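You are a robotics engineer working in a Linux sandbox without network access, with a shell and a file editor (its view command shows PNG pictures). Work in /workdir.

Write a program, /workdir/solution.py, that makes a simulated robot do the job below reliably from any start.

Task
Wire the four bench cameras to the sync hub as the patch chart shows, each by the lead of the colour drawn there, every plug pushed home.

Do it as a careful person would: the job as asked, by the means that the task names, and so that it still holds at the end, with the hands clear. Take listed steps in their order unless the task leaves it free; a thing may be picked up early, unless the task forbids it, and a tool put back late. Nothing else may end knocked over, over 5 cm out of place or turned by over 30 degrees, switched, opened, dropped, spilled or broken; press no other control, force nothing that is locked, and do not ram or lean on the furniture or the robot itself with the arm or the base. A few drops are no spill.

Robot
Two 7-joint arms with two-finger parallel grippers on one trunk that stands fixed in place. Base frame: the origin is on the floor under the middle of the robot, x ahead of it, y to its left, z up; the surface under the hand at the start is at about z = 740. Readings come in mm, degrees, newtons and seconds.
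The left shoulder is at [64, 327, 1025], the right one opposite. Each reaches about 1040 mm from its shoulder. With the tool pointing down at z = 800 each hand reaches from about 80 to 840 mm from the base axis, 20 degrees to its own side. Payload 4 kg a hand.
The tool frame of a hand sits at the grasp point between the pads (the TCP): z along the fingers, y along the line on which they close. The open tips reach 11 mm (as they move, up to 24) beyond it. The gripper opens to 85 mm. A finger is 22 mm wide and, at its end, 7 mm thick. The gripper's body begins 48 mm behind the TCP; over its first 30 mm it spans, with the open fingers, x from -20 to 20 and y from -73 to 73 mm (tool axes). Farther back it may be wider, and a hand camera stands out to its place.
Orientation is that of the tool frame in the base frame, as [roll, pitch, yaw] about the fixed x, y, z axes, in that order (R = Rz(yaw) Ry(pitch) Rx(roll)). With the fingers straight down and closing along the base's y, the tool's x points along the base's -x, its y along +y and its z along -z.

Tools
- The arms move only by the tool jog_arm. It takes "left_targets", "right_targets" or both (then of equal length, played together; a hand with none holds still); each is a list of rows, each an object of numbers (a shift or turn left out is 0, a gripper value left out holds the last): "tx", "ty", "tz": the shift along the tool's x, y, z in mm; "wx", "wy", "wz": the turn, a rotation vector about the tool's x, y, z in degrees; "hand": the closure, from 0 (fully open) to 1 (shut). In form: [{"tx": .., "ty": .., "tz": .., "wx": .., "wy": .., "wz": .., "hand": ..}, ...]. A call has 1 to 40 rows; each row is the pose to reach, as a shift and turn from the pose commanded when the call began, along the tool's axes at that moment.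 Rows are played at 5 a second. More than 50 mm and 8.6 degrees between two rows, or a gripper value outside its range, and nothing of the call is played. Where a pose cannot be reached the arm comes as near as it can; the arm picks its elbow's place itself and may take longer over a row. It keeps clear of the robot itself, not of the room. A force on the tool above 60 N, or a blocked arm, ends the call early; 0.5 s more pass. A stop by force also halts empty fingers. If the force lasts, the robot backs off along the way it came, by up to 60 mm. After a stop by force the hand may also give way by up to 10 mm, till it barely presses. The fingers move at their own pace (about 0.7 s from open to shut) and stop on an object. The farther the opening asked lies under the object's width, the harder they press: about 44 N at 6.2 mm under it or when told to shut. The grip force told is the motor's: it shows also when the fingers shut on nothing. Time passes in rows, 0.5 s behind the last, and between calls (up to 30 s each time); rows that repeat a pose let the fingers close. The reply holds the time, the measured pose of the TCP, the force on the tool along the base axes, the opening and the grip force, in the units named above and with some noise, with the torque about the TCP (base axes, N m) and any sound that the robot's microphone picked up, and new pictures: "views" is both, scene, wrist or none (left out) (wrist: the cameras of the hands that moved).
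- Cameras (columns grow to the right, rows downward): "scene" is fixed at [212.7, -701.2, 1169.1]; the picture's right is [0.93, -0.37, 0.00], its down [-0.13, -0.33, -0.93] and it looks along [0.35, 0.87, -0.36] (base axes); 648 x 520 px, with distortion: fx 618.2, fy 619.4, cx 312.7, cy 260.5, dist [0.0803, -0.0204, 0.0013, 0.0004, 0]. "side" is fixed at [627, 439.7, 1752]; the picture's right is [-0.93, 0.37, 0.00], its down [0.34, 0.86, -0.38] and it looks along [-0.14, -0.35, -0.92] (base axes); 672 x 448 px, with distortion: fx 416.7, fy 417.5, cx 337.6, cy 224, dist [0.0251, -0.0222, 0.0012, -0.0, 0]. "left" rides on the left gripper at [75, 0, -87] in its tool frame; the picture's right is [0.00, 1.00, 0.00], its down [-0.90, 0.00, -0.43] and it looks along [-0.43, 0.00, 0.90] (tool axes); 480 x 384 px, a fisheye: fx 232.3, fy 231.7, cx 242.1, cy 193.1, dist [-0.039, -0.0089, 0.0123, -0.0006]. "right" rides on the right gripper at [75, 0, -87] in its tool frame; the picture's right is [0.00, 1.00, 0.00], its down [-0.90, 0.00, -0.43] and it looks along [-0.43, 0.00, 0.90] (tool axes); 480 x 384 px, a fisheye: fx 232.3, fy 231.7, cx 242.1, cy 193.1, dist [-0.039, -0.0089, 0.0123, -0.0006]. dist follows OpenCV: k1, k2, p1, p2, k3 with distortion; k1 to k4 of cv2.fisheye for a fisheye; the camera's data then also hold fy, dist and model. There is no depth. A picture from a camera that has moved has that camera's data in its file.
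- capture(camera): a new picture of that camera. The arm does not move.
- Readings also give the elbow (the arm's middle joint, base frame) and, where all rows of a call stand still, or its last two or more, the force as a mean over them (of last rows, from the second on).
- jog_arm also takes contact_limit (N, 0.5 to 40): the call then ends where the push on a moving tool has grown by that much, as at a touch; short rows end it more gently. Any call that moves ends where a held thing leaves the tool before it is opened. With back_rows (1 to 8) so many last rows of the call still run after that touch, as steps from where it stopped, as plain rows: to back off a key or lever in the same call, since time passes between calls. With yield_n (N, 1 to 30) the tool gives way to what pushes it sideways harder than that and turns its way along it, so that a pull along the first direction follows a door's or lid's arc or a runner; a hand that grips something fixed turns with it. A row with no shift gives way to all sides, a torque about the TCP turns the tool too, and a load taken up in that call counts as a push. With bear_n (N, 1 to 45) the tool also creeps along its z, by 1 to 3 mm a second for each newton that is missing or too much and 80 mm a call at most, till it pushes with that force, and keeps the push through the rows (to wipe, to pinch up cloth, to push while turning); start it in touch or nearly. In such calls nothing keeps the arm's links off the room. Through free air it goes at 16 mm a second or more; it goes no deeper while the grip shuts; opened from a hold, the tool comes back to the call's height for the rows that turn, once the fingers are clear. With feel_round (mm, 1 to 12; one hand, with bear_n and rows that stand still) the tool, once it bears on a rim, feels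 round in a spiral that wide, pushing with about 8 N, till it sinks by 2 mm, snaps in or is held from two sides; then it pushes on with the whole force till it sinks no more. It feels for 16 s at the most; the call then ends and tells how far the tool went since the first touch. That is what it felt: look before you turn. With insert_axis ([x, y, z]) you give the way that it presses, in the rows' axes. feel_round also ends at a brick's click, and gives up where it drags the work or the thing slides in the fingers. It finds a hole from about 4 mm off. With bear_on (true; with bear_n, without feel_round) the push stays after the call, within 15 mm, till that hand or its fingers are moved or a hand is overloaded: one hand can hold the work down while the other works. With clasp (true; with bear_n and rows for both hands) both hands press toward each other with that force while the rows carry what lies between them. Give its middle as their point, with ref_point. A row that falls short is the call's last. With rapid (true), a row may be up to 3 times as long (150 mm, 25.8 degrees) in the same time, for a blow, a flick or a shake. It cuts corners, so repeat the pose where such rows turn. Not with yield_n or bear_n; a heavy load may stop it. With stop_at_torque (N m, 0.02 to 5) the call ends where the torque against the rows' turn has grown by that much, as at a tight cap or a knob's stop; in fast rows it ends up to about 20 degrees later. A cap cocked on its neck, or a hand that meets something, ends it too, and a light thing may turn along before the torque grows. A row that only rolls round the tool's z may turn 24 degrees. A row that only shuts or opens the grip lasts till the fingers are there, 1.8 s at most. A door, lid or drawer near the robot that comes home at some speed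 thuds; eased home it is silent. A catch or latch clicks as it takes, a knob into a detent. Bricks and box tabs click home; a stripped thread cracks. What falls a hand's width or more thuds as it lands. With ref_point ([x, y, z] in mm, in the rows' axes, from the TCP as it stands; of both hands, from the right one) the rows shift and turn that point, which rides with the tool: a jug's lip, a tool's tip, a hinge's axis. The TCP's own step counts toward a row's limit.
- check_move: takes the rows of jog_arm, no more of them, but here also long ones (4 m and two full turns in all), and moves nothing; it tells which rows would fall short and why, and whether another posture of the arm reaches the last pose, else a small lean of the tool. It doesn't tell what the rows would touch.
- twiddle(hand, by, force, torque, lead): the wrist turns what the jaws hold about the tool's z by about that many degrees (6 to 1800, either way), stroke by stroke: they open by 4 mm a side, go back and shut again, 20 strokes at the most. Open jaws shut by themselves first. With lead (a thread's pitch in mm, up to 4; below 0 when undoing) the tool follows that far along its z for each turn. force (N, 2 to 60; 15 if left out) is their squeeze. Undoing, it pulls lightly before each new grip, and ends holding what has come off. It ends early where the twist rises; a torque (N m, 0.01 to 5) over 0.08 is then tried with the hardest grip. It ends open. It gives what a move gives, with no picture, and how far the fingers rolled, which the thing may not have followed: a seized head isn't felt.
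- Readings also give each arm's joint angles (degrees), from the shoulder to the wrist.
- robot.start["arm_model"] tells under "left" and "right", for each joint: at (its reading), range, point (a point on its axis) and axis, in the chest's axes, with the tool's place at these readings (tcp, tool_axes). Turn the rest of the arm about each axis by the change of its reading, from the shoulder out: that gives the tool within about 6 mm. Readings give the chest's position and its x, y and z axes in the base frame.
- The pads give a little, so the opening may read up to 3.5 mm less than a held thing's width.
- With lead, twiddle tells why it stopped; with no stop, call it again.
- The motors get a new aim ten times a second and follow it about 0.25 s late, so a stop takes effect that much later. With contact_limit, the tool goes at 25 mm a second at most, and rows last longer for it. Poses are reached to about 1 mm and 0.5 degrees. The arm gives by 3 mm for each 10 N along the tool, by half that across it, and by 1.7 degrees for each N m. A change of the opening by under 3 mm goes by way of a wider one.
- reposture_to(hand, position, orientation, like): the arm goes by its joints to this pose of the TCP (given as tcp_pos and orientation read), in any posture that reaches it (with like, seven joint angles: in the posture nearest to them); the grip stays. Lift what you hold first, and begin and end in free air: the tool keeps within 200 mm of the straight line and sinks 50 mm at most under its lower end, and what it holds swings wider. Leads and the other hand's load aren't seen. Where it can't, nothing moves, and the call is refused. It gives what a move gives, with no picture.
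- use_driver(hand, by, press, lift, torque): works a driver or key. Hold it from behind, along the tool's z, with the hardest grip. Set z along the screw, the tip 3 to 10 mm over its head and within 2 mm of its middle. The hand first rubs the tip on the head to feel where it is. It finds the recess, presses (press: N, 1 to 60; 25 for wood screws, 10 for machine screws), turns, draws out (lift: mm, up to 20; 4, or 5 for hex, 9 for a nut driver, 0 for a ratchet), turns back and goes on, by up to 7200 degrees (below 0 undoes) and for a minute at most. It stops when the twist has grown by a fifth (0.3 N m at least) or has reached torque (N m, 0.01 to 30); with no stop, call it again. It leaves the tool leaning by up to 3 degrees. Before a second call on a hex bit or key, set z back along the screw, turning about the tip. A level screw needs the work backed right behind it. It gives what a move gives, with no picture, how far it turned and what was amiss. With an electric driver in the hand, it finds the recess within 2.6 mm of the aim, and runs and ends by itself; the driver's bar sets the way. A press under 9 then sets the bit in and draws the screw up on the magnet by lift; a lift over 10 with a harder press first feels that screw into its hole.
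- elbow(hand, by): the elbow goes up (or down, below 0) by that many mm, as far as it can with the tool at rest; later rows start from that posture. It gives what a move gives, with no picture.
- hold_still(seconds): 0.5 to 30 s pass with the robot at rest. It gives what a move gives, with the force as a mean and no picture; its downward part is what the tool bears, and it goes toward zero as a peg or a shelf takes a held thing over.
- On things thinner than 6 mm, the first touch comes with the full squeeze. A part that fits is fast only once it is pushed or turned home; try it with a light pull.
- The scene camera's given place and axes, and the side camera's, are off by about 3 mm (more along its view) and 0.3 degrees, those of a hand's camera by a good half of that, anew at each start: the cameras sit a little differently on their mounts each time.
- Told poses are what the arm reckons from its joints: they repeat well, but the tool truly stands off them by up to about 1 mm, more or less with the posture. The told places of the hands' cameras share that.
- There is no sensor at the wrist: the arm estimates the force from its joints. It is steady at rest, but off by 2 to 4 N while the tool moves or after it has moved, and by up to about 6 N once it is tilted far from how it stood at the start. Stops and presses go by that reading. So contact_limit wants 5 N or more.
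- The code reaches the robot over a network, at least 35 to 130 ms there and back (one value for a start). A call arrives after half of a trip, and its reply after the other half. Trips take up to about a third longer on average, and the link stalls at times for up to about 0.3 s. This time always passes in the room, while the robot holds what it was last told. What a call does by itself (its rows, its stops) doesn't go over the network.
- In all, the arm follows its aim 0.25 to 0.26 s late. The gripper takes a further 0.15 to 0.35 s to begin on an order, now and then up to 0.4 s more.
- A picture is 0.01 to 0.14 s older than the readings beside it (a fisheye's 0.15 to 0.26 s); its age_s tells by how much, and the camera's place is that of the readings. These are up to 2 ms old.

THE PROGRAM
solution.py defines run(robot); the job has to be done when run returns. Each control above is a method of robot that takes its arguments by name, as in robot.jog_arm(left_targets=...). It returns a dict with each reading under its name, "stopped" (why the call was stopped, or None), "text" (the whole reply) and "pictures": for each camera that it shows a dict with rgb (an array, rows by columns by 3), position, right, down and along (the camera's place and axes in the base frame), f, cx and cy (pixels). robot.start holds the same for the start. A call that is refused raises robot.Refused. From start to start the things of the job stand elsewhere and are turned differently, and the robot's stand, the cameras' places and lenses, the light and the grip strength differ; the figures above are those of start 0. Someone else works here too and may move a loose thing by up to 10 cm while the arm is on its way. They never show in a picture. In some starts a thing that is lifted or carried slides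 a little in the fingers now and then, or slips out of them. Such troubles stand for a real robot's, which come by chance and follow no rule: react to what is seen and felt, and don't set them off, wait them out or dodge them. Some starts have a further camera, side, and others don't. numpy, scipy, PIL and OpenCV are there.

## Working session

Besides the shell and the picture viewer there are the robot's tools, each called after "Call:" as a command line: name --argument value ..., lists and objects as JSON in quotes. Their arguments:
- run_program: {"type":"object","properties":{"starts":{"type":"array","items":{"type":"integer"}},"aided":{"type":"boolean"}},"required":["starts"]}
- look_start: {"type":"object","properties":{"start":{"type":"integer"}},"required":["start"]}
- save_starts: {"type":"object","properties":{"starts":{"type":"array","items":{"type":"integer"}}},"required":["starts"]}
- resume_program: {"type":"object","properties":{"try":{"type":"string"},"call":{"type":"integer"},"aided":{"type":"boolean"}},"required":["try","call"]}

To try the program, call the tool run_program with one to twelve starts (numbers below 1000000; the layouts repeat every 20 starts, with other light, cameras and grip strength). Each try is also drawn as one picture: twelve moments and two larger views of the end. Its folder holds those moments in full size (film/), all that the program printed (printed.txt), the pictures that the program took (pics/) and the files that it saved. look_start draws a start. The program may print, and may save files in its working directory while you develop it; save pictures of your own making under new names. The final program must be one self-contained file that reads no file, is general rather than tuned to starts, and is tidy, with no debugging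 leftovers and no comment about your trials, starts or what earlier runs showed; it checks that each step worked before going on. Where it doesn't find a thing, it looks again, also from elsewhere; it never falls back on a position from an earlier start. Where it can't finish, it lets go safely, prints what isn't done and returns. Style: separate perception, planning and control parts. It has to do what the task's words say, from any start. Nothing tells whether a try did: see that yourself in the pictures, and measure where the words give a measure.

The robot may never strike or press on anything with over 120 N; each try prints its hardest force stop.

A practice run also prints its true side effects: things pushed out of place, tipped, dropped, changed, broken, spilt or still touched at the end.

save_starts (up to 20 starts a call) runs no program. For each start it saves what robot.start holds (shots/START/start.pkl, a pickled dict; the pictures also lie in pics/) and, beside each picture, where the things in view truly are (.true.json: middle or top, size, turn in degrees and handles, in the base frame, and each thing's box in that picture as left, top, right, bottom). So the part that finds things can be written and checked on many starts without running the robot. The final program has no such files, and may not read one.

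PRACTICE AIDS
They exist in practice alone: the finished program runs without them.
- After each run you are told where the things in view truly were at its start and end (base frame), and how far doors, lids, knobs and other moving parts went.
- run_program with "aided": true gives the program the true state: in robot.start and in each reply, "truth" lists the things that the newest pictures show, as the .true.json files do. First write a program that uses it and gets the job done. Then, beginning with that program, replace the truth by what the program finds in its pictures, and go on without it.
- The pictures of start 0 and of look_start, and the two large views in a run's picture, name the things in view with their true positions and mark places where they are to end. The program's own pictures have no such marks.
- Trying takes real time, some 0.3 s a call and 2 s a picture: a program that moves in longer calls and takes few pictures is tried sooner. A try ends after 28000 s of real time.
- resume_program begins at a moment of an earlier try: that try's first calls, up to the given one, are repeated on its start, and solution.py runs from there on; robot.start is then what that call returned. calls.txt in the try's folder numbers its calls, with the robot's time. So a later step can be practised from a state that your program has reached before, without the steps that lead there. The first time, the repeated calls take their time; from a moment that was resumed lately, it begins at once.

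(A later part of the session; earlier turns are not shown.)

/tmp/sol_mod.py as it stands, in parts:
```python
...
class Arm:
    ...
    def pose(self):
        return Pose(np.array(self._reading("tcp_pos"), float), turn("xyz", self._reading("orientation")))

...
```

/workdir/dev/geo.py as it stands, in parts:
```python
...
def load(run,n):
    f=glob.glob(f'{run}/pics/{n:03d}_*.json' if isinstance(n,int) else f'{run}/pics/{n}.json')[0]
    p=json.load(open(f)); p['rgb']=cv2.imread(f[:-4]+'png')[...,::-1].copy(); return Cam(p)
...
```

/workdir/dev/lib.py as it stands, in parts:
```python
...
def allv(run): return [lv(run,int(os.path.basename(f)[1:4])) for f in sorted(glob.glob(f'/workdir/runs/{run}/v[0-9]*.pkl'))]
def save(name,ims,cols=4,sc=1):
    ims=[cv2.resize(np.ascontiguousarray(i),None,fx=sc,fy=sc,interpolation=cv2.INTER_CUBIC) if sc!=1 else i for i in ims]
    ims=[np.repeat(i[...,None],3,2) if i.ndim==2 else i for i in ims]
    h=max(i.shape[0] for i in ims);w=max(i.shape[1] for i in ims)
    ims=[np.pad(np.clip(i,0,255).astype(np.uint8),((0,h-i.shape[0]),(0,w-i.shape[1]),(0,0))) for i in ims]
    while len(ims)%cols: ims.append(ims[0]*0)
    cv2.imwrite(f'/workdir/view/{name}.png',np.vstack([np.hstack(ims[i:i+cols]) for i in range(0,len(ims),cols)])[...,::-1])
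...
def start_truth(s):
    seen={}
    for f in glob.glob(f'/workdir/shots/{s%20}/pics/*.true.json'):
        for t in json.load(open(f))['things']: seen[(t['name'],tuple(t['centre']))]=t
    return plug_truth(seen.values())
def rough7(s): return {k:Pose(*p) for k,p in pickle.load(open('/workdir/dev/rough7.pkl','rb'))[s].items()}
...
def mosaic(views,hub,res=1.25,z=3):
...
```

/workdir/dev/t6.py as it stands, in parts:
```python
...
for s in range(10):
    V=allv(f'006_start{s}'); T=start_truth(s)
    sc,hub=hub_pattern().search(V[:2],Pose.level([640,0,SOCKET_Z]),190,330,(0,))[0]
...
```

```bash
cd /workdir && cat parts/50_leads.py parts/60_plan.py parts/70_arm.py
```

```text
# ======================================================================================
# Perception: the leads
# ======================================================================================


def plug_pieces(length=BODY_LENGTH, width=BODY_WIDTH, height=BODY_HEIGHT, boot=BOOT_LENGTH, r0=4.8, r1=3.0, bevel=1.0):
    """Convex pieces of a plug's coloured part: body, boot and the start of the cable."""
    angles = np.radians(np.arange(0, 360, 30))
    ring = np.stack([0 * angles, np.cos(angles), np.sin(angles)], axis=1)

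    def cone(x0, r0, x1, r1):
        return np.vstack([ring * r0 + [x0, 0, 0], ring * r1 + [x1, 0, 0]])

    half = np.array([length, width, height]) / 2
    body = np.vstack([box_corners(*[(-h, h) for h in half - bevel * (1 - axis)]) for axis in np.eye(3)])
    end = -length - boot
    return [body - [half[0], 0, 0], cone(-length, r0, end, r1), cone(end, CABLE_RADIUS, end - 8, CABLE_RADIUS)]


PLUG_PIECES = plug_pieces()


def plug_distance(view, pose, pixels, pieces=None):
    """How many pixels lie between each pixel and a plug's outline; below zero inside it."""
    distances = []
    for piece in pieces or PLUG_PIECES:
        corners = view.project(pose.world(piece))
        hull = corners[cv2.convexHull(corners.astype(np.float32), returnPoints=False)[:, 0]]
        normals = unit(np.roll(hull, -1, axis=0) - hull)[:, ::-1] * [1, -1]
        distances.append((pixels @ normals.T - (hull * normals).sum(axis=1)).max(axis=-1))
    return np.min(distances, axis=0)


def plug_window(view, pose, rim):
    """The pixels of a box that holds a plug with a rim of so many mm, and that rim in pixels."""
    corners = view.project(pose.world(np.vstack(PLUG_PIECES)))
    rim = max(2.0, rim * view.focal[0] / np.linalg.norm(pose.p - view.pose.p))
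    low, high = np.floor(corners.min(axis=0) - rim), np.ceil(corners.max(axis=0) + rim)
    return np.stack(np.meshgrid(np.arange(low[0], high[0] + 1), np.arange(low[1], high[1] + 1)), axis=-1), rim


def match_plug(view, mask, pose, slack=0):
    """How well a colour mask fills a plug's outline and leaves its rim free, at best within so
    many pixels; returns that and the shift in pixels."""
    pixels, rim = plug_window(view, pose, 5.0)
    distance = plug_distance(view, pose, pixels)
    inside, around = distance < 0, (distance > 0.5) & (distance < rim + 0.5)
    weights = (inside / max(inside.sum(), 1) - around / around.sum()).astype(np.float32)
    size = np.array(weights.shape[::-1]) + 2 * slack
    window = cv2.warpAffine(mask, np.c_[np.eye(2), slack - pixels[0, 0]], tuple(size))
    _, score, _, place = cv2.minMaxLoc(cv2.matchTemplate(window, weights, cv2.TM_CCORR))
    return score, np.array(place, float) - slack


def fit_plug(view, colour, pose_of, values, stiffness=0.02):
    """Adjust the values that give a plug's pose till its outline fits the picture.

    Returns the values and how well the two then overlap, from 0 to 1.
    """
    mask, first = view.mask(colour), np.array(values, float)
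    open_to_view = view.inside * (sum(view.mask(other) for other in HUES if other != colour) < 0.15)
    fitted = np.r_[first, 0.0]
    for _ in range(2):
        pose = pose_of(fitted[:-1])
        pixels, rim = plug_window(view, pose, 4.0)
        near = plug_distance(view, pose, pixels, PLUG_PIECES[:2]) < rim
        pixels = pixels[near & (view.read(open_to_view, pixels) > 0.5)]
        if len(pixels) < 0.5 * near.sum():
            return first, 0.0
        seen = view.read(mask, pixels)

        def cover(v):
            return 0.5 - 0.5 * np.tanh((plug_distance(view, pose_of(v[:-1]), pixels) - v[-1]) / 0.9)

        fitted = least_squares(lambda v: np.r_[cover(v) - seen, (v[:-1] - first) * stiffness, v[-1]],
                               fitted, loss="soft_l1", f_scale=0.3, ftol=1e-4).x
    drawn = cover(fitted)
    return fitted[:-1], float(np.minimum(drawn, seen).sum() / np.maximum(drawn, seen).sum())


class BenchMap:
    """A grid over the part of the table in front of the fixtures."""

    STEP = 2.0

    def __init__(self, hub):
        self.frame = Pose.level([*hub.p[:2], hub.p[2] - SOCKET_HEIGHT], hub.yaw)
        self.xs = np.arange(-400, -1, self.STEP)
        self.ys = np.arange(-590, 591, self.STEP)

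    def points(self, height):
        x, y = np.meshgrid(self.xs, self.ys, indexing="ij")
        return self.frame.world(np.stack([x, y, 0 * x + height], axis=-1))


def find_plugs(view, colour, bench, seated=()):
    """The plugs of one colour that lie on the table, as (score, pose), best first."""
    mask = view.mask(colour) * view.clear
    for pose in seated:
        pixels = view.project(pose.world(np.vstack(PLUG_PIECES)))
        cv2.fillConvexPoly(mask, cv2.convexHull(pixels.astype(np.int32)), 0.0)
    points = bench.points(BODY_HEIGHT / 2)
    thickness = ndimage.distance_transform_edt(view.read(mask, view.project(points)) > 0.5) * bench.STEP
    thickness *= np.linalg.norm(points - view.pose.p, axis=-1) < 560
    found = []
    for _ in range(6):
        cell = np.unravel_index(thickness.argmax(), thickness.shape)
        if thickness[cell] < 5.0:
            break
        middle = points[cell]
        thickness[np.linalg.norm(points - middle, axis=-1) < 20] = 0
        slack = int(12 * view.focal[0] / np.linalg.norm(middle - view.pose.p)) + 1
        poses = [Pose.level(middle, yaw).shifted(x=BODY_LENGTH / 2) for yaw in range(-180, 180, 12)]
        (score, shift), pose = max(((match_plug(view, mask, pose, slack), pose) for pose in poses),
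                                   key=lambda trial: trial[0][0])
        if score < 0.5:
            continue
        per_mm = view.project(middle + np.eye(3)[:2]) - view.project(middle)
        guess = [*(pose.p[:2] + np.linalg.solve(per_mm.T, shift)), pose.yaw]
        (x, y, yaw), overlap = fit_plug(view, colour, lambda v: Pose.level([*v[:2], middle[2]], v[2]), guess)
        if overlap > 0.7:
            found.append((overlap, Pose.level([x, y, middle[2]], yaw)))
    return distinct_plugs(found)


def distinct_plugs(found):
    """Of finds, as (score, pose), the best of each group that lies on one spot."""
    kept = []
    for score, pose in sorted(found, key=lambda f: -f[0]):
        middle = pose.shifted(x=-BODY_LENGTH / 2)
        if all(middle.gap(other.shifted(x=-BODY_LENGTH / 2))[0] > 14 for _, other in kept):
            kept.append((score, pose))
    return kept


# ======================================================================================
# Planning: reach and grips
# ======================================================================================

ELBOW_ROOM = 530.0  # how far to the side of the hub an elbow may go


class Reach:
    """Which tool poses an arm reaches with its elbow up, and how far out the elbow has to go."""

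    def __init__(self, start, side):
        model = start["arm_model"][side]
        chest = Pose(np.array(start["chest position"], float), np.array(start["chest axes"], float).T)
        self.sign = SIDES[side]
        self.shoulder, elbow, wrist = chest.world(model["point"])[1::2]
        self.upper, self.fore = np.linalg.norm(elbow - self.shoulder), np.linalg.norm(wrist - elbow)
        self.hand = np.linalg.norm(chest.world(model["tcp"]) - wrist)

    def elbow_out(self, tool):
        """The least distance of the elbow to the arm's own side; infinite if out of reach."""
        wrist = tool.world([0, 0, -self.hand])
        length = np.linalg.norm(wrist - self.shoulder)
        if not 270 < length < self.upper + self.fore - 22:
            return np.inf
        axis = (wrist - self.shoulder) / length
        along = (self.upper ** 2 - self.fore ** 2 + length ** 2) / (2 * length)
        up = unit(UP - axis * axis[2])
        swing = np.radians(np.arange(0, 71, 2.5))[:, None]
        elbows = self.shoulder + along * axis + np.sqrt(self.upper ** 2 - along ** 2) * (
            np.cos(swing) * up + np.sin(swing) * self.sign * np.cross(up, axis))
        forearm = unit(wrist - elbows) @ tool.R
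        roll = np.degrees(np.arctan2(-self.sign * forearm[:, 1], -forearm[:, 0])) % 360
        within_limits = (roll > 10) & (roll < 220) & (forearm[:, 2] > np.cos(np.radians(110)))
        return (self.sign * elbows[within_limits, 1]).min(initial=np.inf)

    def reaches(self, hub, *tools):
        return all(self.elbow_out(tool) - self.sign * hub.p[1] < ELBOW_ROOM for tool in tools)


@dataclass
class Grip:
    """How the fingers take a plug: leaning by tilt, and askew of it till they have closed."""

    tilt: float = 15.0
    askew: float = 0.0

    @property
    def tool(self):
        """The tool's pose in the frame of the held plug, with the tips just off the table."""
        sin, cos = np.sin(np.radians(self.tilt)), np.cos(np.radians(self.tilt))
        back = 3.0 + 0.15 * abs(15 - self.tilt) + FINGER_REACH * sin + FINGER_WIDTH / 2 * cos
        up = 1.5 + FINGER_REACH * cos + FINGER_WIDTH / 2 * abs(sin) - BODY_HEIGHT / 2
        return Pose(np.array([-back, 0, up]), tool_axes(0, self.tilt))

    @property
    def opening(self):
        return 26.0 + 0.35 * abs(self.askew)

    def on(self, plug):
        """The tool's pose for taking a plug."""
        middle = plug.shifted(x=-BODY_LENGTH / 2)
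        return Pose.level(middle.p, plug.yaw + self.askew).shifted(x=BODY_LENGTH / 2) @ self.tool


# ======================================================================================
# Control: one arm
# ======================================================================================


def closure(opening):
    return float(np.interp(opening, [0, 15, 26, 43, 60, 85], [1, 0.82, 0.7, 0.5, 0.3, 0]))


class Arm:
    """Moves one hand by poses in the base frame and takes its pictures."""

    def __init__(self, robot, side):
        self.robot, self.side, self.sign = robot, side, SIDES[side]
        self.reply = robot.start
        self.calibration = Calibration()

    def _reading(self, name):
        return self.reply[f"{self.side}_{name}"]

    @property
    def pose(self):
        return Pose(np.array(self._reading("tcp_pos"), float), turn("xyz", self._reading("orientation")))

    @property
    def force(self):
        return np.array(self._reading("contact_force"), float)

    @property
    def joints(self):
        return np.array(self._reading("joint angles"), float)

    @property
    def elbow(self):
        return np.array(self._reading("elbow"), float)

    @property
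    def opening(self):
        return float(self._reading("width"))

    def _rows(self, path, step, spin):
        rows, start, back = [], self.pose, self.pose.inverse()
        for goal in path:
            distance, angle = start.gap(goal)
            count = int(max(1, np.ceil(distance / step), np.ceil(angle / spin)))
            for k in range(1, count + 1):
                row = back @ start.toward(goal, k / count)
                values = [*row.p, *Rotation.from_matrix(row.R).as_rotvec(degrees=True)]
                rows.append(dict(zip(("tx", "ty", "tz", "wx", "wy", "wz"), map(float, values))))
            start = goal
        return rows

    def _play(self, rows, **options):
        self.reply = self.robot.jog_arm(**{f"{self.side}_targets": rows}, **options)
        return not self.reply["stopped"]

    def move(self, *path, step=40.0, spin=8.0, opening=None, rest=0, **options):
        """Go through the poses; returns whether the call ran to its end."""
        rows = self._rows(path, step, spin)
        rows += [dict(rows[-1]) for _ in range(rest)]
        if opening is not None:
            for row in rows:
                row["hand"] = closure(opening)
        return self._play(rows, **options)

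    def settle(self, goal, tolerance=0.25):
        """Take out what the motors left of the way to a pose."""
        for _ in range(3):
            distance, angle = self.pose.gap(goal)
            if distance + 0.5 * angle < tolerance:
                break
            self.move(goal, rest=1)

    def grip(self, opening):
        self._play([{"hand": closure(opening)}] * 3)

    def look(self):
        picture = self.robot.capture(camera=self.side)["pictures"][self.side]
        return View(picture, self.pose, self.opening).correct(self.calibration.mount)
```

```bash
cd /workdir && cat dev/build.sh dev/dbg_save.py dev/x_survey.py dev/x_common.py dev/x_job0.py dev/lib.py dev/sc.py dev/emb.py
```

```text
#!/bin/bash
# usage: build.sh [extra files...]
cd /workdir; cat parts/*.py "$@" > solution.py; python3 -m py_compile solution.py && wc -l solution.py


import pickle as _pk
_n=[0]
LOG=open('log.txt','w',buffering=1)
np.set_printoptions(precision=1,suppress=True,linewidth=200)
def log(*a): print(*a,file=LOG)
def _look2(self):
    r=self.robot.capture(camera=self.side); pic=r["pictures"][self.side]
    v=View(pic,self.pose,self.opening).correct(self.calibration.mount)
    _n[0]+=1; v.n=_n[0]
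    _pk.dump(dict(pic={k:x for k,x in pic.items()},tool=(self.pose.p,self.pose.R),opening=self.opening,mount=self.calibration.mount,side=self.side,truth=r.get('truth'),t=self.reply['t']),open(f'v{_n[0]:03d}.pkl','wb'))
    log('   look',_n[0],self.side)
    return v
Arm.look=_look2
_play=Arm._play
def _play2(self,rows,**o):
    ok=_play(self,rows,**o)
    extra=[l for l in self.reply['text'].split('\n') if l.strip() and not l.startswith(('t:','left_','right_','chest','right joints','left joints'))]
    P=self.pose
    log('  ',self.side[0],self.reply['t'],len(rows),P.p,round(P.yaw,1),'F',self.force,'w',self.opening,'E',self.elbow.round().astype(int).tolist(),'j',self.joints.round().astype(int).tolist(),' '.join(o),*extra)
    return ok
Arm._play=_play2

def survey(robot):
    arms=[Arm(robot,s) for s in SIDES]
    for A in arms:
        if A.joints[6]<0 or A.joints[1]<0:
            A.reply=robot.reposture_to(hand=A.side,position=list(map(float,A.pose.p)),orientation=[180,0,180],like=[-10,20,-40,90,15,75,150]); A.aim=A.pose
    def see(A,place,yaw,tilt):
        goal=tool_for_camera(place,yaw,tilt)
        A.move(goal,rest=2); v=A.look()
        print(A.side,v.n,A.joints.round().astype(int).tolist(),np.round(A.reply[A.side+'_elbow']).tolist(),np.round(A.pose.gap(goal),1),A.reply['stopped'] or '',file=LOG)
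        return v
    arms.sort(key=lambda A:abs(A.pose.p[1]))
    views=[see(A,[350,170*A.sign,1080],0,28) for A in arms]
    s,hub=hub_pattern().search(views,Pose.level([640,0,SOCKET_Z]),190,330,(-12,-6,0,6,12))[0]
    print('hub',s,hub.p,hub.yaw,file=LOG)
    arms.sort(key=lambda A:A.sign*hub.p[1])
    A=arms[0]
    see(A,hub.world([-190,230*A.sign,190]),hub.yaw,20)
    see(A,hub.world([-200,300*A.sign,330]),hub.yaw,0)
    A=arms[1]
    see(A,[max(hub.p[0]-110,440),hub.p[1]+130*A.sign,1090],hub.yaw-5*A.sign,50)
    see(A,hub.world([-190,230*A.sign,190]),hub.yaw,20)
    for A in arms[::-1]:
        see(A,hub.world([-165,310*A.sign,105]),hub.yaw,15)
        see(A,hub.world([-165,190*A.sign,105]),hub.yaw,15)
        see(A,hub.world([-165,15*A.sign,105]),hub.yaw,15)
        see(A,hub.world([-140,-15*A.sign,150]),hub.yaw+25*A.sign,8)
        see(A,hub.world([-200,300*A.sign,330]),hub.yaw,0)
def run(robot):
    global LOG
    LOG=open('log.txt','w'); survey(robot); LOG.close()
def grip_pose(tilt,gap=3.0,clear=1.5):
    t=np.radians(tilt)
    return Pose(np.array([-(gap+24.3*np.sin(t)+11*np.cos(t)),0,24.3*np.cos(t)+11*np.sin(t)+clear-6.5]),tool_axes(0,tilt))
def setup(robot):
    arms={s:Arm(robot,s) for s in SIDES}
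    for s,A in arms.items(): A.calibration.mount,A.calibration.fixtures=CAL[s]
    return arms
def pick(A,colour,p,yaw,tilt=15):
    B=BenchMap(A.calibration.fixtures['hub']); G=grip_pose(tilt)
    P=Pose.level([*p,B.frame.p[2]+6.5],yaw)
    H=(P@G).moved(60*UP)
    A.move(A.pose,opening=26) if A.pose.p[2]>830 else A.move(A.pose.moved(50*UP))
    A.move(H.moved(10*UP),H,opening=26,rest=2); v=A.look()
    v.clear=v.inside
    F=find_plugs(v,colour,B); P=min((f[1] for f in F),key=lambda q:q.gap(P)[0]); log('plug',P.p,P.yaw,[f[0] for f in F])
    T=P@G
    A.move(T.moved(20*UP)); A.move(T,step=10,contact_limit=8); A.settle(T,0.5); A.grip(0); v=A.look()
    def pose_of(q): return Pose.level([*A.pose.world([0,0,0])[:2],P.p[2]],A.pose.yaw).shifted(x=q[0],y=q[1])
    q,o=fit_plug(v,colour,pose_of,[-G.p[0],0]); log('inhand',q,o,-G.p[0])
    held=A.pose.inverse()@pose_of([q[0],0])
    A.move(A.pose.moved(45*UP),step=15)
    return held
def port(A,n): return A.calibration.fixtures['hub'].shifted(y=-port_offset(n))

def socket_pose(fixtures,name):
    return fixtures[name] if name in LETTERS else fixtures['hub'].shifted(y=-port_offset(int(name)))
class J:
    def __init__(s,robot):
        s.robot=robot;s.arms=setup(robot);s.reach={k:Reach(ST,k) for k in SIDES}
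        s.hub=s.arms['left'].calibration.fixtures['hub']; s.seated={c:[] for c in HUES}
        s.fix={**s.arms['left'].calibration.fixtures,**s.arms['right'].calibration.fixtures}
    def park(s,A):
        g=tool_for_camera(s.hub.world([-200,300*A.sign,330]),s.hub.yaw,0)
        if A.pose.gap(g)[0]>5: A.move(g,rest=2)
    def scene(s):
        F={c:[] for c in HUES}
        for A in s.arms.values(): s.park(A)
        for A in s.arms.values():
            v=A.look();B=BenchMap(A.calibration.fixtures['hub'])
            for c in HUES: F[c]+=find_plugs(v,c,B,s.seated[c])
        s.plugs={c:sorted([p for _,p in distinct_plugs(F[c])[:2-len(s.seated[c])]],key=lambda p:-p.p[1]) for c in HUES}
        log('SCENE',{c[0]:[(*s.hub.local(p.p)[:2].round().astype(int).tolist(),round(p.yaw)) for p in ps] for c,ps in s.plugs.items()})
    def do(s,side,colour,idx,target):
        s.scene();A=s.arms[side];R=s.reach[side]
        log('MOVE',side,colour,idx,target)
        P=s.plugs[colour][idx];B=BenchMap(A.calibration.fixtures['hub'])
        G=next(g for g in [Grip(t,a*A.sign) for a in (0,10,20) for t in (15,5)] if R.reaches(s.hub,g.on(P),g.on(P).moved(75*UP)))
        log(G,R.elbow_out(G.on(P)))
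        A.move(G.on(P).moved(75*UP),opening=G.opening,rest=2); v=A.look()
        F=find_plugs(v,colour,B,s.seated[colour]); Q=min((f[1] for f in F),key=lambda q:q.gap(P)[0]); log('plug',Q.p,Q.gap(P),[f[0] for f in F]);P=Q
        T=G.on(P)
        A.move(T.moved(22*UP)); A.move(T,step=8,contact_limit=10); A.settle(T,1.2); A.grip(0); v=A.look()
        def pose_of(q): return Pose.level([*A.pose.p[:2],P.p[2]],A.pose.yaw).shifted(x=q[0],y=q[1])
        x0=pose_of([0,0]).local(P.p)[0]
        q,o=fit_plug(v,colour,pose_of,[x0,0]); log('inhand',q,round(o,2),round(x0,1))
        held=A.pose.inverse()@pose_of([x0,0])
        A.move(A.pose.moved(52*UP),step=18)
        if isinstance(target,str):
            S=socket_pose(A.calibration.fixtures,target); home=S@held.inverse(); f=S.R[:,0]
            way=home.moved(-80*f+17*UP)
            A.move(way,home.moved(-34*f+6*UP),step=25,rest=2); v=A.look()
            q,o=fit_plug(v,colour,lambda q:(A.pose@held).shifted(x=q[0],y=q[1]),[0,0]); log('inhand2',q,round(o,2))
            pre=home.moved(-18*f); A.move(pre,step=10); A.settle(pre,1.0); p0=A.pose
            A.move(home.moved(-2*f),step=3,contact_limit=14); q=S.local((A.pose@held).p); log('  first',q)
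            if q[0]>-10:
                d=A.pose.p-p0.p; d-=f*(d@f)
                A.move(A.pose.moved(d+f*(16-q[0])),step=2.5,contact_limit=20); log('  home',S.local((A.pose@held).p))
                s.seated[colour].append(S)
            A.grip(19.5); A.move(A.pose.moved(25*UP-4*f),A.pose.moved(70*UP-30*f),step=18,rest=2);A.look()
        else:
            D=Pose.level(B.frame.world([*target[:2],6.5]),target[2])@held.inverse()
            A.move(D.moved(52*UP),D.moved(15*UP),step=25); A.move(D,step=5,contact_limit=8)
            A.grip(26); A.move(A.pose.moved(70*UP),step=25)
def run(robot):
    j=J(robot)
    j.do('right','blue',0,'4')
    j.do('left','yellow',1,'3')
    j.do('left','green',1,(-170,-30,-45))
    j.do('left','green',0,'2')
    j.do('left','yellow',0,'A')
    j.do('right','red',0,(-200,30,45))
    j.do('right','red',1,'5')
    j.do('left','red',0,'B')
    j.do('right','blue',0,'D')
    j.do('right','green',0,'C')
    j.scene()
import sys,glob,pickle,time,json,os
src=''.join(open(f).read() for f in sorted(glob.glob('/workdir/parts/*.py')))
open('/tmp/sol_mod.py','w').write(src)
sys.path.insert(0,'/tmp')
from sol_mod import *
np.set_printoptions(precision=2,suppress=True,linewidth=170)
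def lv(run,n,corr=True):
    d=pickle.load(open(f'/workdir/runs/{run}/v{n:03d}.pkl','rb'))
    v=View(d['pic'],Pose(*d['tool']),d['opening'])
    if corr: v.correct(d['mount'])
    v.side=d['side'];v.truth=d.get('truth');v.opening=d['opening'];v.t=d['t'];v.n=n
    return v
def allv(run): return [lv(run,int(os.path.basename(f)[1:4])) for f in sorted(glob.glob(f'/workdir/runs/{run}/v[0-9]*.pkl'))]
def save(name,ims,cols=4,sc=1):
    ims=[cv2.resize(np.ascontiguousarray(i),None,fx=sc,fy=sc,interpolation=cv2.INTER_CUBIC) if sc!=1 else i for i in ims]
    ims=[np.repeat(i[...,None],3,2) if i.ndim==2 else i for i in ims]
    h=max(i.shape[0] for i in ims);w=max(i.shape[1] for i in ims)
    ims=[np.pad(np.clip(i,0,255).astype(np.uint8),((0,h-i.shape[0]),(0,w-i.shape[1]),(0,0))) for i in ims]
    while len(ims)%cols: ims.append(ims[0]*0)
    cv2.imwrite(f'/workdir/view/{name}.png',np.vstack([np.hstack(ims[i:i+cols]) for i in range(0,len(ims),cols)])[...,::-1])
def plug_truth(things):
    out=[]
    for t in things:
        if t['name'].endswith('plug'):
            P=Pose.level(t['centre'],t['yaw']+90); out.append((t['name'].split()[0],P.shifted(x=12.5),t['tilt']))
    return out
def start_truth(s):
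    seen={}
    for f in glob.glob(f'/workdir/shots/{s%20}/pics/*.true.json'):
        for t in json.load(open(f))['things']: seen[(t['name'],tuple(t['centre']))]=t
    return plug_truth(seen.values())
def rough7(s): return {k:Pose(*p) for k,p in pickle.load(open('/workdir/dev/rough7.pkl','rb'))[s].items()}
def crop(v,P,img=None,r=22,sc=8,draw=()):
    c=v.project(P).round().astype(int); o=c-r
    im=np.pad(v.rgb if img is None else np.repeat(np.clip(img,0,255)[...,None],3,2).astype(np.uint8),((r,r),(r,r),(0,0)))[c[1]:c[1]+2*r,c[0]:c[0]+2*r]
    im=cv2.resize(im,None,fx=sc,fy=sc,interpolation=cv2.INTER_CUBIC)
    for pose,col in draw:
        for piece in PLUG_PIECES:
            q=((v.project(pose.world(piece))-o+.5)*sc-.5).astype(np.int32)
            cv2.polylines(im,[cv2.convexHull(q)],True,col,1)
    return im[::-1,::-1]
def mosaic(views,hub,res=1.25,z=3):
    xs=np.arange(30,-380,-res);ys=np.arange(500,-500,-res)
    X,Y=np.meshgrid(xs,ys,indexing='ij');P=np.stack([X+hub[0],Y+hub[1],0*X+740+z],-1)
    tot=0;w=1e-9
    for v in views:
        rgb=v.rgb.astype(np.float32);rgb=rgb/np.median(rgb[v.clear>0],0)*170
        im,seen=v.sample(rgb,P);k=seen*(300/np.linalg.norm(P-v.pose.p,axis=-1))**40*1e9
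        tot=tot+im*k[...,None];w=w+k
    return np.ascontiguousarray(np.clip(tot/w[...,None],0,255).astype(np.uint8))
def scenes(run):
    L=open(f'/workdir/runs/{run}/log.txt').read().split('\n');out=[];looks=[]
    for l in L:
        if l.startswith('   look'): looks.append(int(l.split()[1]))
        if l.startswith('SCENE'): out.append(looks[-2:])
    return out
from lib import *
run=sys.argv[1];hub=list(map(float,sys.argv[2:4]))
ims=[]
for k,ns in enumerate(scenes(run)):
    im=mosaic([lv(run,n) for n in ns],hub,1.6);cv2.putText(im,f'{k} v{ns}',(3,250),0,.5,(0,0,0));ims.append(im)
save('a',ims,3)
from lib import *
s=int(sys.argv[1]);V=allv(f'007_start{s}'); rough=rough7(s)
print('CAL={}')
for side in SIDES:
    C=Calibration(); C.views=[v for v in V if v.side==side]; C.fit(rough)
    print(f'CAL["{side}"]=(np.array({C.mount.round(3).tolist()}),{{'+','.join(f'"{k}":Pose.level({p.p.round(2).tolist()},{p.yaw:.2f})' for k,p in C.fixtures.items())+'})')
st=pickle.load(open(f'../shots/{s%20}/start.pkl','rb'))
print('ST=',{k:st[k] for k in ('arm_model','chest position','chest axes')})
```

```bash
cd /workdir && ls runs runs/009* | head -120 && cat runs/009*/log.txt | cut -c1-220 | head -80
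```

```text
runs:
002_start0
003_start0
004_start0
005_start0
005_start19
006_start0
006_start1
006_start2
006_start3
006_start4
006_start5
006_start6
006_start7
006_start8
006_start9
007_start10
007_start11
007_start12
007_start13
007_start14
007_start15
007_start16
007_start17
007_start18
007_start19
007_start4
007_start7
008_start10
009_start10

runs/009_start10:
calls.txt
film
film.png
log.txt
pics
printed.txt
solution.py
v001.pkl
v002.pkl
v003.pkl
v004.pkl
v005.pkl
v006.pkl
v007.pkl
v008.pkl
v009.pkl
v010.pkl
v011.pkl
v012.pkl
v013.pkl
v014.pkl
v015.pkl
v016.pkl
v017.pkl
v018.pkl
v019.pkl
v020.pkl
v021.pkl
v022.pkl
v023.pkl
v024.pkl
v025.pkl
v026.pkl
v027.pkl
v028.pkl
v029.pkl
v030.pkl
v031.pkl
v032.pkl
v033.pkl
v034.pkl
v035.pkl
v036.pkl
v037.pkl
v038.pkl
v039.pkl
v040.pkl
v041.pkl
v042.pkl
v043.pkl
v044.pkl
v045.pkl
v046.pkl
v047.pkl
v048.pkl
v049.pkl
v050.pkl
v051.pkl
v052.pkl
v053.pkl
v054.pkl
v055.pkl
v056.pkl
v057.pkl
v058.pkl
   look 1 left
   look 2 right
SCENE {'r': [(-87, -266, 6), (-80, -346, 4)], 'y': [(-43, 183, -4), (-47, 104, -6)], 'g': [(-144, 317, -6), (-153, 237, -8)], 'b': [(-122, -14, -29), (-154, -83, -29)]}
MOVE right blue 0 4
Grip(tilt=15, askew=0) 99.41964445907647
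   r 40.0 11 [519.3  24.7 843. ] -28.5 F [0.7 1.8 0.5] w 25.2 E [323, -171, 1312] j [32, 47, -24, 80, 38, 58, 82] 
   look 3 right
plug [538.5  10.7 747.9] (4.629224246687665, 0.7471063640417712) [0.9209061875771593, 0.8895660595255162]
   r 41.4 2 [521.   20.2 792.2] -29.5 F [0.9 1.5 1.8] w 25.2 E [337, -155, 1289] j [33, 52, -21, 82, 41, 53, 78] 
   r 43.0 3 [521.5  19.9 768.7] -29.1 F [-0.4  3.2  0.6] w 25.2 E [344, -149, 1278] j [34, 53, -20, 83, 42, 49, 77] contact_limit
   r 44.5 3 [521.5  20.  769.1] -29.1 F [0.  2.5 0.8] w 15.1 E [343, -149, 1278] j [34, 53, -20, 83, 42, 49, 77] 
   look 4 right
inhand [17.6 -0.2] 0.92 19.4
   r 45.9 3 [520.9  20.2 820.6] -29.1 F [ 0.2  0.8 -0.1] w 15.1 E [330, -166, 1303] j [32, 49, -22, 81, 39, 55, 80] 
   r 48.1 8 [607.   12.3 810.5] -0.0 F [0.6 2.9 2.2] w 15.1 E [381, -215, 1271] j [21, 55, -31, 75, 45, 51, 114] 
   look 5 right
inhand2 [-2.7 -0.3] 0.93
   r 49.2 2 [621.9  13.8 803.9] 0.5 F [2.9 2.1 0.8] w 15.1 E [389, -213, 1260] j [21, 56, -31, 72, 45, 52, 117] 
   r 50.2 2 [622.9  13.1 804.1] -0.1 F [ 1.6  2.2 -0.3] w 15.1 E [389, -213, 1259] j [21, 57, -31, 72, 45, 52, 116] 
   r 51.9 6 [634.6  13.  804.7] 0.5 F [-7.9 -0.8  2.2] w 15.1 E [396, -215, 1251] j [20, 58, -31, 68, 45, 53, 119] contact_limit
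  first [-6.  -0.   0.3]
   r 54.5 9 [643.6  12.9 803.8] 0.2 F [1.2 1.9 0.3] w 14.9 E [403, -213, 1239] j [20, 60, -32, 64, 43, 57, 122] contact_limit heard: snap stopped in row 9 (right hand): the force on the tool changed by as much as was ask
  home [ 2.4 -0.4 -1.1]
   r 56.1 3 [643.6  12.9 803.8] 0.2 F [ 1.4  2.6 -0.6] w 19.2 E [403, -213, 1239] j [20, 60, -32, 64, 43, 57, 122] 
   r 58.1 7 [614.1  12.7 873. ] 0.2 F [ 1.   0.9 -0.9] w 19.2 E [373, -226, 1286] j [20, 52, -34, 67, 40, 62, 122] 
   look 6 right
   r 60.9 11 [ 535.2 -271.1 1025.9] 0.4 F [2.  1.8 0.4] w 19.2 E [257, -413, 1387] j [-21, 31, -47, 78, 22, 80, 155] 
   look 7 left
   look 8 right
SCENE {'r': [(-87, -266, 6), (-81, -346, 4)], 'y': [(-43, 184, -4), (-47, 104, -6)], 'g': [(-144, 317, -6), (-153, 237, -8)], 'b': [(-153, -87, -32)]}
MOVE left yellow 1 3
Grip(tilt=15, askew=0) 217.35911940717062
   l 64.1 9 [592.2 134.8 843.5] -5.6 F [ 0.6 -0.3 -0.2] w 25.7 E [332, 301, 1344] j [7, 41, -24, 94, 35, 38, 136] 
   look 9 left
plug [612.6 132.9 747.2] (0.4211906755829536, 1.735153318087467) [0.9295603266669507, 0.9108257931163647]
   l 65.6 2 [593.5 134.9 790.7] -4.2 F [ 0.2 -1.7  0.8] w 25.7 E [355, 285, 1321] j [10, 46, -20, 96, 38, 31, 130] 
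   l 67.0 3 [591.9 133.9 768.1] -4.2 F [ 0.2 -1.8  1.2] w 25.7 E [364, 272, 1310] j [12, 48, -18, 97, 40, 28, 128] contact_limit
   l 68.8 3 [592.1 133.8 768.5] -4.1 F [ 1.4 -3.2  2.3] w 15.1 E [365, 274, 1309] j [12, 48, -18, 96, 40, 29, 128] 
   look 10 left
inhand [19.9 -0. ] 0.93 20.6
   l 70.1 3 [591.7 134.5 820.7] -4.1 F [ 1.3 -1.2  0.9] w 15.1 E [340, 289, 1336] j [10, 43, -21, 95, 35, 35, 134] 
   l 72.3 8 [605.   46.3 809.5] 0.1 F [-0.1 -0.2 -2. ] w 15.1 E [356, 223, 1305] j [21, 49, -19, 83, 34, 42, 124] 
   look 11 left
inhand2 [-0.4 -0.2] 0.94
   l 73.4 2 [620.3  47.  802.9] 0.1 F [-2.4 -1.8 -0.5] w 15.1 E [366, 224, 1294] j [20, 51, -19, 80, 34, 42, 125] 
   l 74.4 2 [620.8  45.4 804.7] 0.1 F [ 0.4 -1.1  0. ] w 15.1 E [367, 226, 1293] j [20, 51, -20, 80, 34, 43, 126] 
   l 75.4 2 [620.   46.7 803.4] -0.0 F [-0.2 -0.6 -1.7] w 15.1 E [365, 223, 1294] j [20, 50, -19, 80, 34, 42, 125] 
   l 77.2 6 [633.1  46.1 803.8] 0.2 F [-8.  -1.4  3.4] w 15.1 E [375, 226, 1284] j [19, 52, -20, 76, 34, 45, 127] contact_limit
  first [-5.6 -0.3 -0.1]
   l 79.5 9 [644.1  45.9 802.1] 0.1 F [-25.8   2.8   6.7] w 15.1 E [385, 227, 1271] j [19, 54, -21, 72, 32, 49, 130] contact_limit heard: snap
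  home [ 4.8 -0.3 -2.3]
   l 81.7 3 [644.1  45.3 801.1] -0.0 F [-2.2 -2.   0.3] w 19.2 E [386, 227, 1271] j [18, 55, -21, 72, 32, 49, 130] 
   l 83.7 7 [626.1  46.3 873. ] 0.5 F [ 0.6 -0.8  0.1] w 19.2 E [350, 242, 1317] j [18, 46, -23, 75, 31, 52, 129] 
   look 12 left
   l 86.6 11 [ 533.8  329.5 1025.7] -0.3 F [ 1.4 -1.6 -0.6] w 19.2 E [234, 405, 1401] j [-21, 27, -34, 80, 16, 77, 167] 
   look 13 left
   look 14 right
SCENE {'r': [(-87, -266, 6), (-81, -346, 4)], 'y': [(-43, 186, 18)], 'g': [(-144, 317, -6), (-153, 237, -8)], 'b': [(-152, -88, -32)]}
MOVE left green 1 (-170, -30, -45)
Grip(tilt=15, askew=0) 309.55030290403187
   l 89.3 7 [485.2 268.5 844.2] -7.7 F [ 1.9 -2.3  0.3] w 25.9 E [249, 375, 1398] j [-12, 28, -26, 121, 35, 22, 146] 
   look 15 left
plug [506.6 266.5 747.2] (1.2459204693666421, 0.9316178339583349) [0.9217962265008846, 0.9153615913287311]
   l 90.7 2 [486.7 269.2 789.6] -7.3 F [ 0.7 -3.1  1.7] w 25.9 E [294, 344, 1374] j [-2, 34, -14, 124, 43, 11, 138] 
   l 92.1 3 [487.5 268.8 768.9] -6.7 F [ 0.5 -1.2  0.8] w 25.9 E [309, 318, 1364] j [4, 36, -6, 124, 45, 6, 134] contact_limit
   l 93.6 3 [487.5 268.8 768.9] -6.7 F [-0.1 -0.8  2. ] w 15.1 E [309, 318, 1364] j [4, 36, -6, 124, 45, 6, 134] 
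   look 16 left
inhand [19.2  0.1] 0.9 19.3
   l 95.0 3 [486.9 268.9 821.9] -6.7 F [ 0.8 -1.9 -1.3] w 15.1 E [267, 362, 1390] j [-7, 30, -21, 122, 40, 18, 140] 
   l 98.1 13 [476.2  13.1 783.9] -45.1 F [ 0.7 -0.4 -0.9] w 15.1 E [341, 251, 1327] j [17, 44, -29, 106, 48, 25, 147] 
   l 99.5 4 [475.7  12.1 769.2] -45.0 F [-2.2 -1.7  2.1] w 15.1 E [348, 243, 1319] j [18, 46, -28, 106, 49, 23, 146] contact_limit
   l 101.1 3 [475.6  12.6 768.5] -44.6 F [ 0.4 -0.9  1.6] w 25.2 E [348, 242, 1319] j [18, 46, -27, 106, 49, 23, 145] 
   l 102.3 3 [475.6  13.2 839.1] -44.5 F [-1.4 -1.6 -0.3] w 25.2 E [323, 281, 1350] j [12, 40, -37, 104, 41, 34, 152] 
   l 105.2 12 [ 536.6  329.4 1024. ] -0.5 F [ 0.8 -2.5  2.8] w 25.2 E [242, 416, 1394] j [-23, 29, -38, 78, 17, 79, 166] 
   look 17 left
   look 18 right
SCENE {'r': [(-87, -266, 6), (-81, -346, 4)], 'y': [(-43, 186, 18)], 'g': [(-149, 319, 47), (-172, -25, -46)], 'b': [(-152, -88, -32)]}
MOVE left green 0 2
Grip(tilt=15, askew=0) 295.1376506783712
   l 108.5 9 [495.8 334.2 843.8] 46.7 F [-0.8 -3.1  0.4] w 25.2 E [258, 309, 1396] j [8, 28, -1, 115, 26, 30, 104] 
```

View /workdir/view/a.png

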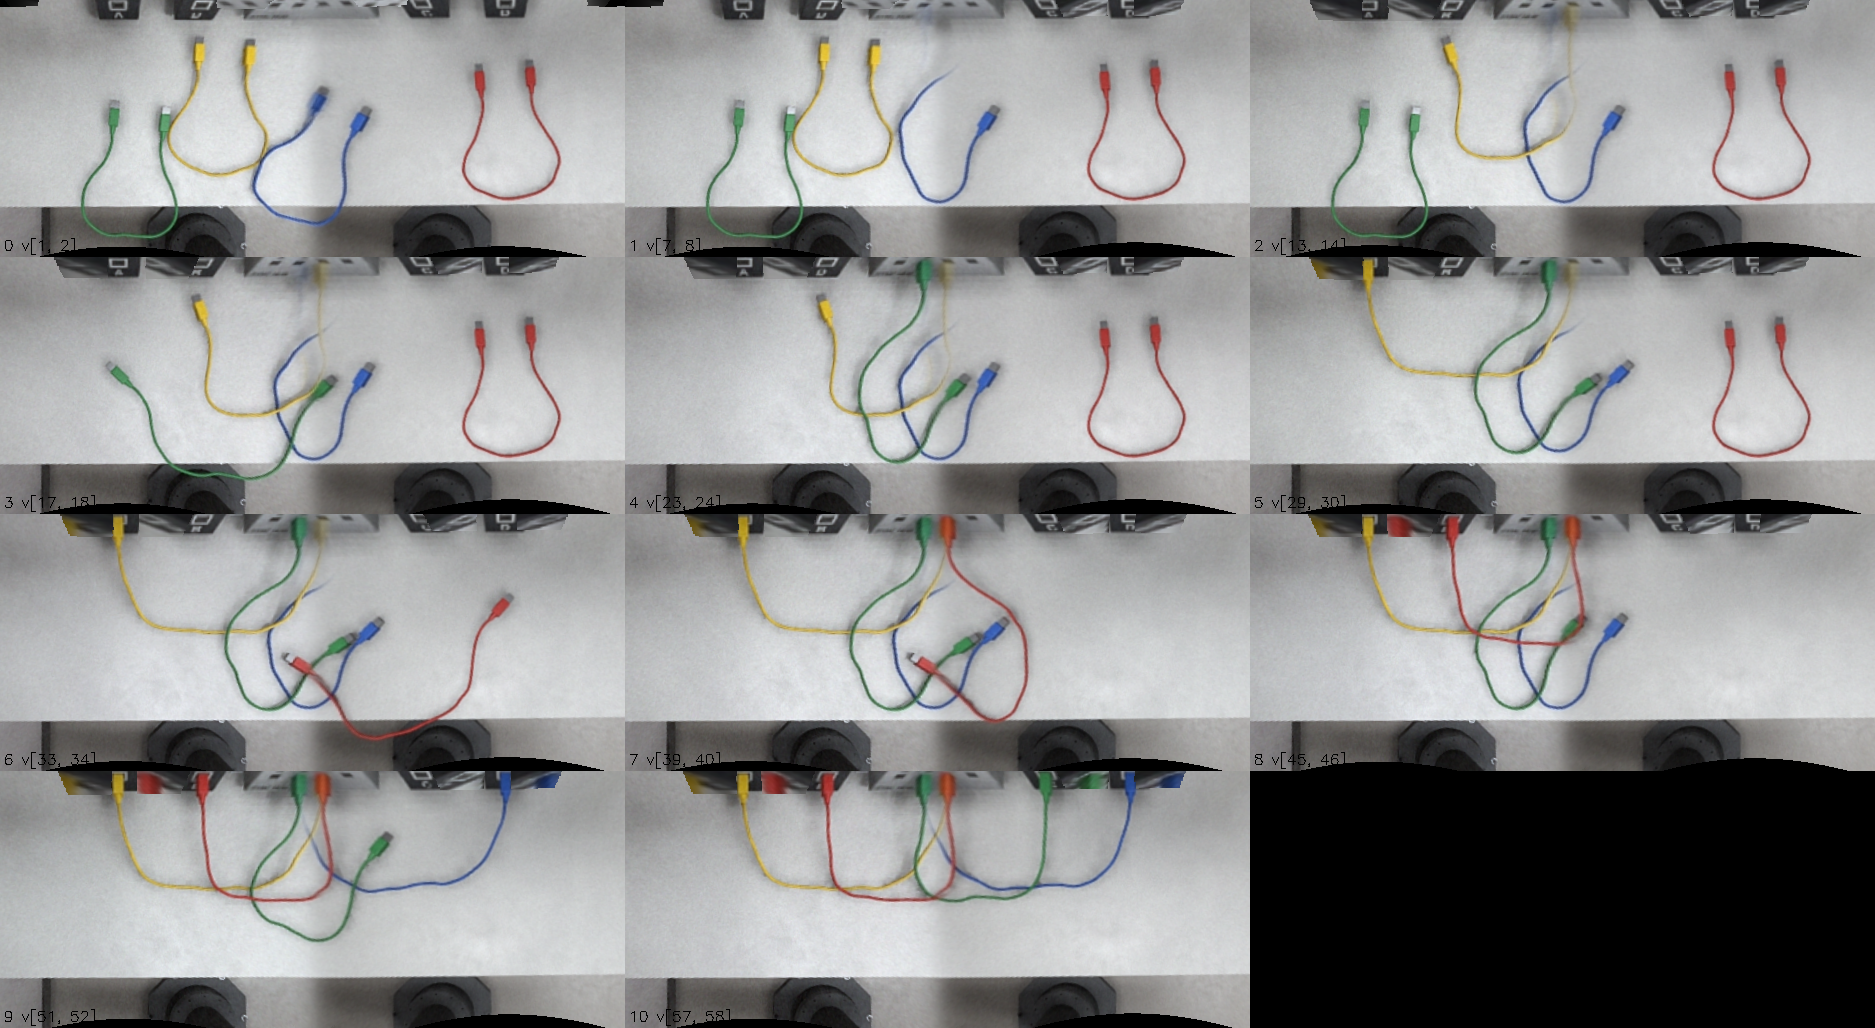

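View /workdir/start0/pics/000_scene.png

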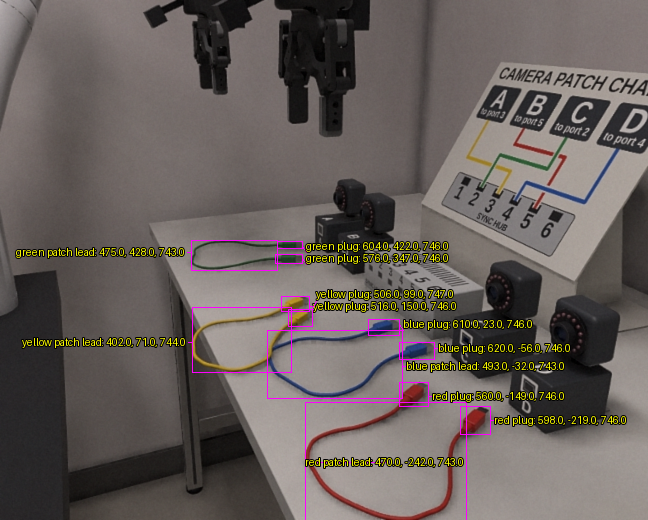

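```bash
cd /workdir/dev && cat > t10.py <<'EOF'
from lib import *
ims=[]
for s in range(20):
    run=f'007_start{s}' if os.path.exists(f'../runs/007_start{s}') else f'006_start{s}'
    V=allv(run)
    try: r=rough7(s)
    except KeyError: r=None
    T=start_truth(s)
    hub=None
    for f in glob.glob(f'/workdir/shots/{s}/pics/*.true.json'):
        for t in json.load(open(f))['things']:
            if 'hub' in t['name']: hub=t
    hp=np.array(r['hub'].p[:2]) if r else np.array(hub['centre'][:2])-[45,0]
    d={}
    for c,P,t in T: d.setdefault(c[0],[]).append((int(P.p[0]-hp[0]),int(P.p[1]-hp[1]),int(P.yaw)))
    print(s,hp.round(),{k:sorted(d[k],key=lambda q:-q[1]) for k in 'gybr' if k in d})
    vs=[v for v in V if v.pose.p[2]>1070 and v.pose.R[2,2]<-.85]
    if not vs: vs=V[:2]
    im=mosaic(vs,hp,2.1);cv2.putText(im,f'{s} {hp.round()}',(3,190),0,.5,(0,0,255));ims.append(im)
save('a',ims,4)
EOF
python3 t10.py
```

```text
Traceback (most recent call last):
  File "/workdir/dev/t10.py", line 13, in <module>
    hp=np.array(r['hub'].p[:2]) if r else np.array(hub['centre'][:2])-[45,0]
                                                   ~~~^^^^^^^^^^
TypeError: 'NoneType' object is not subscriptable
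```

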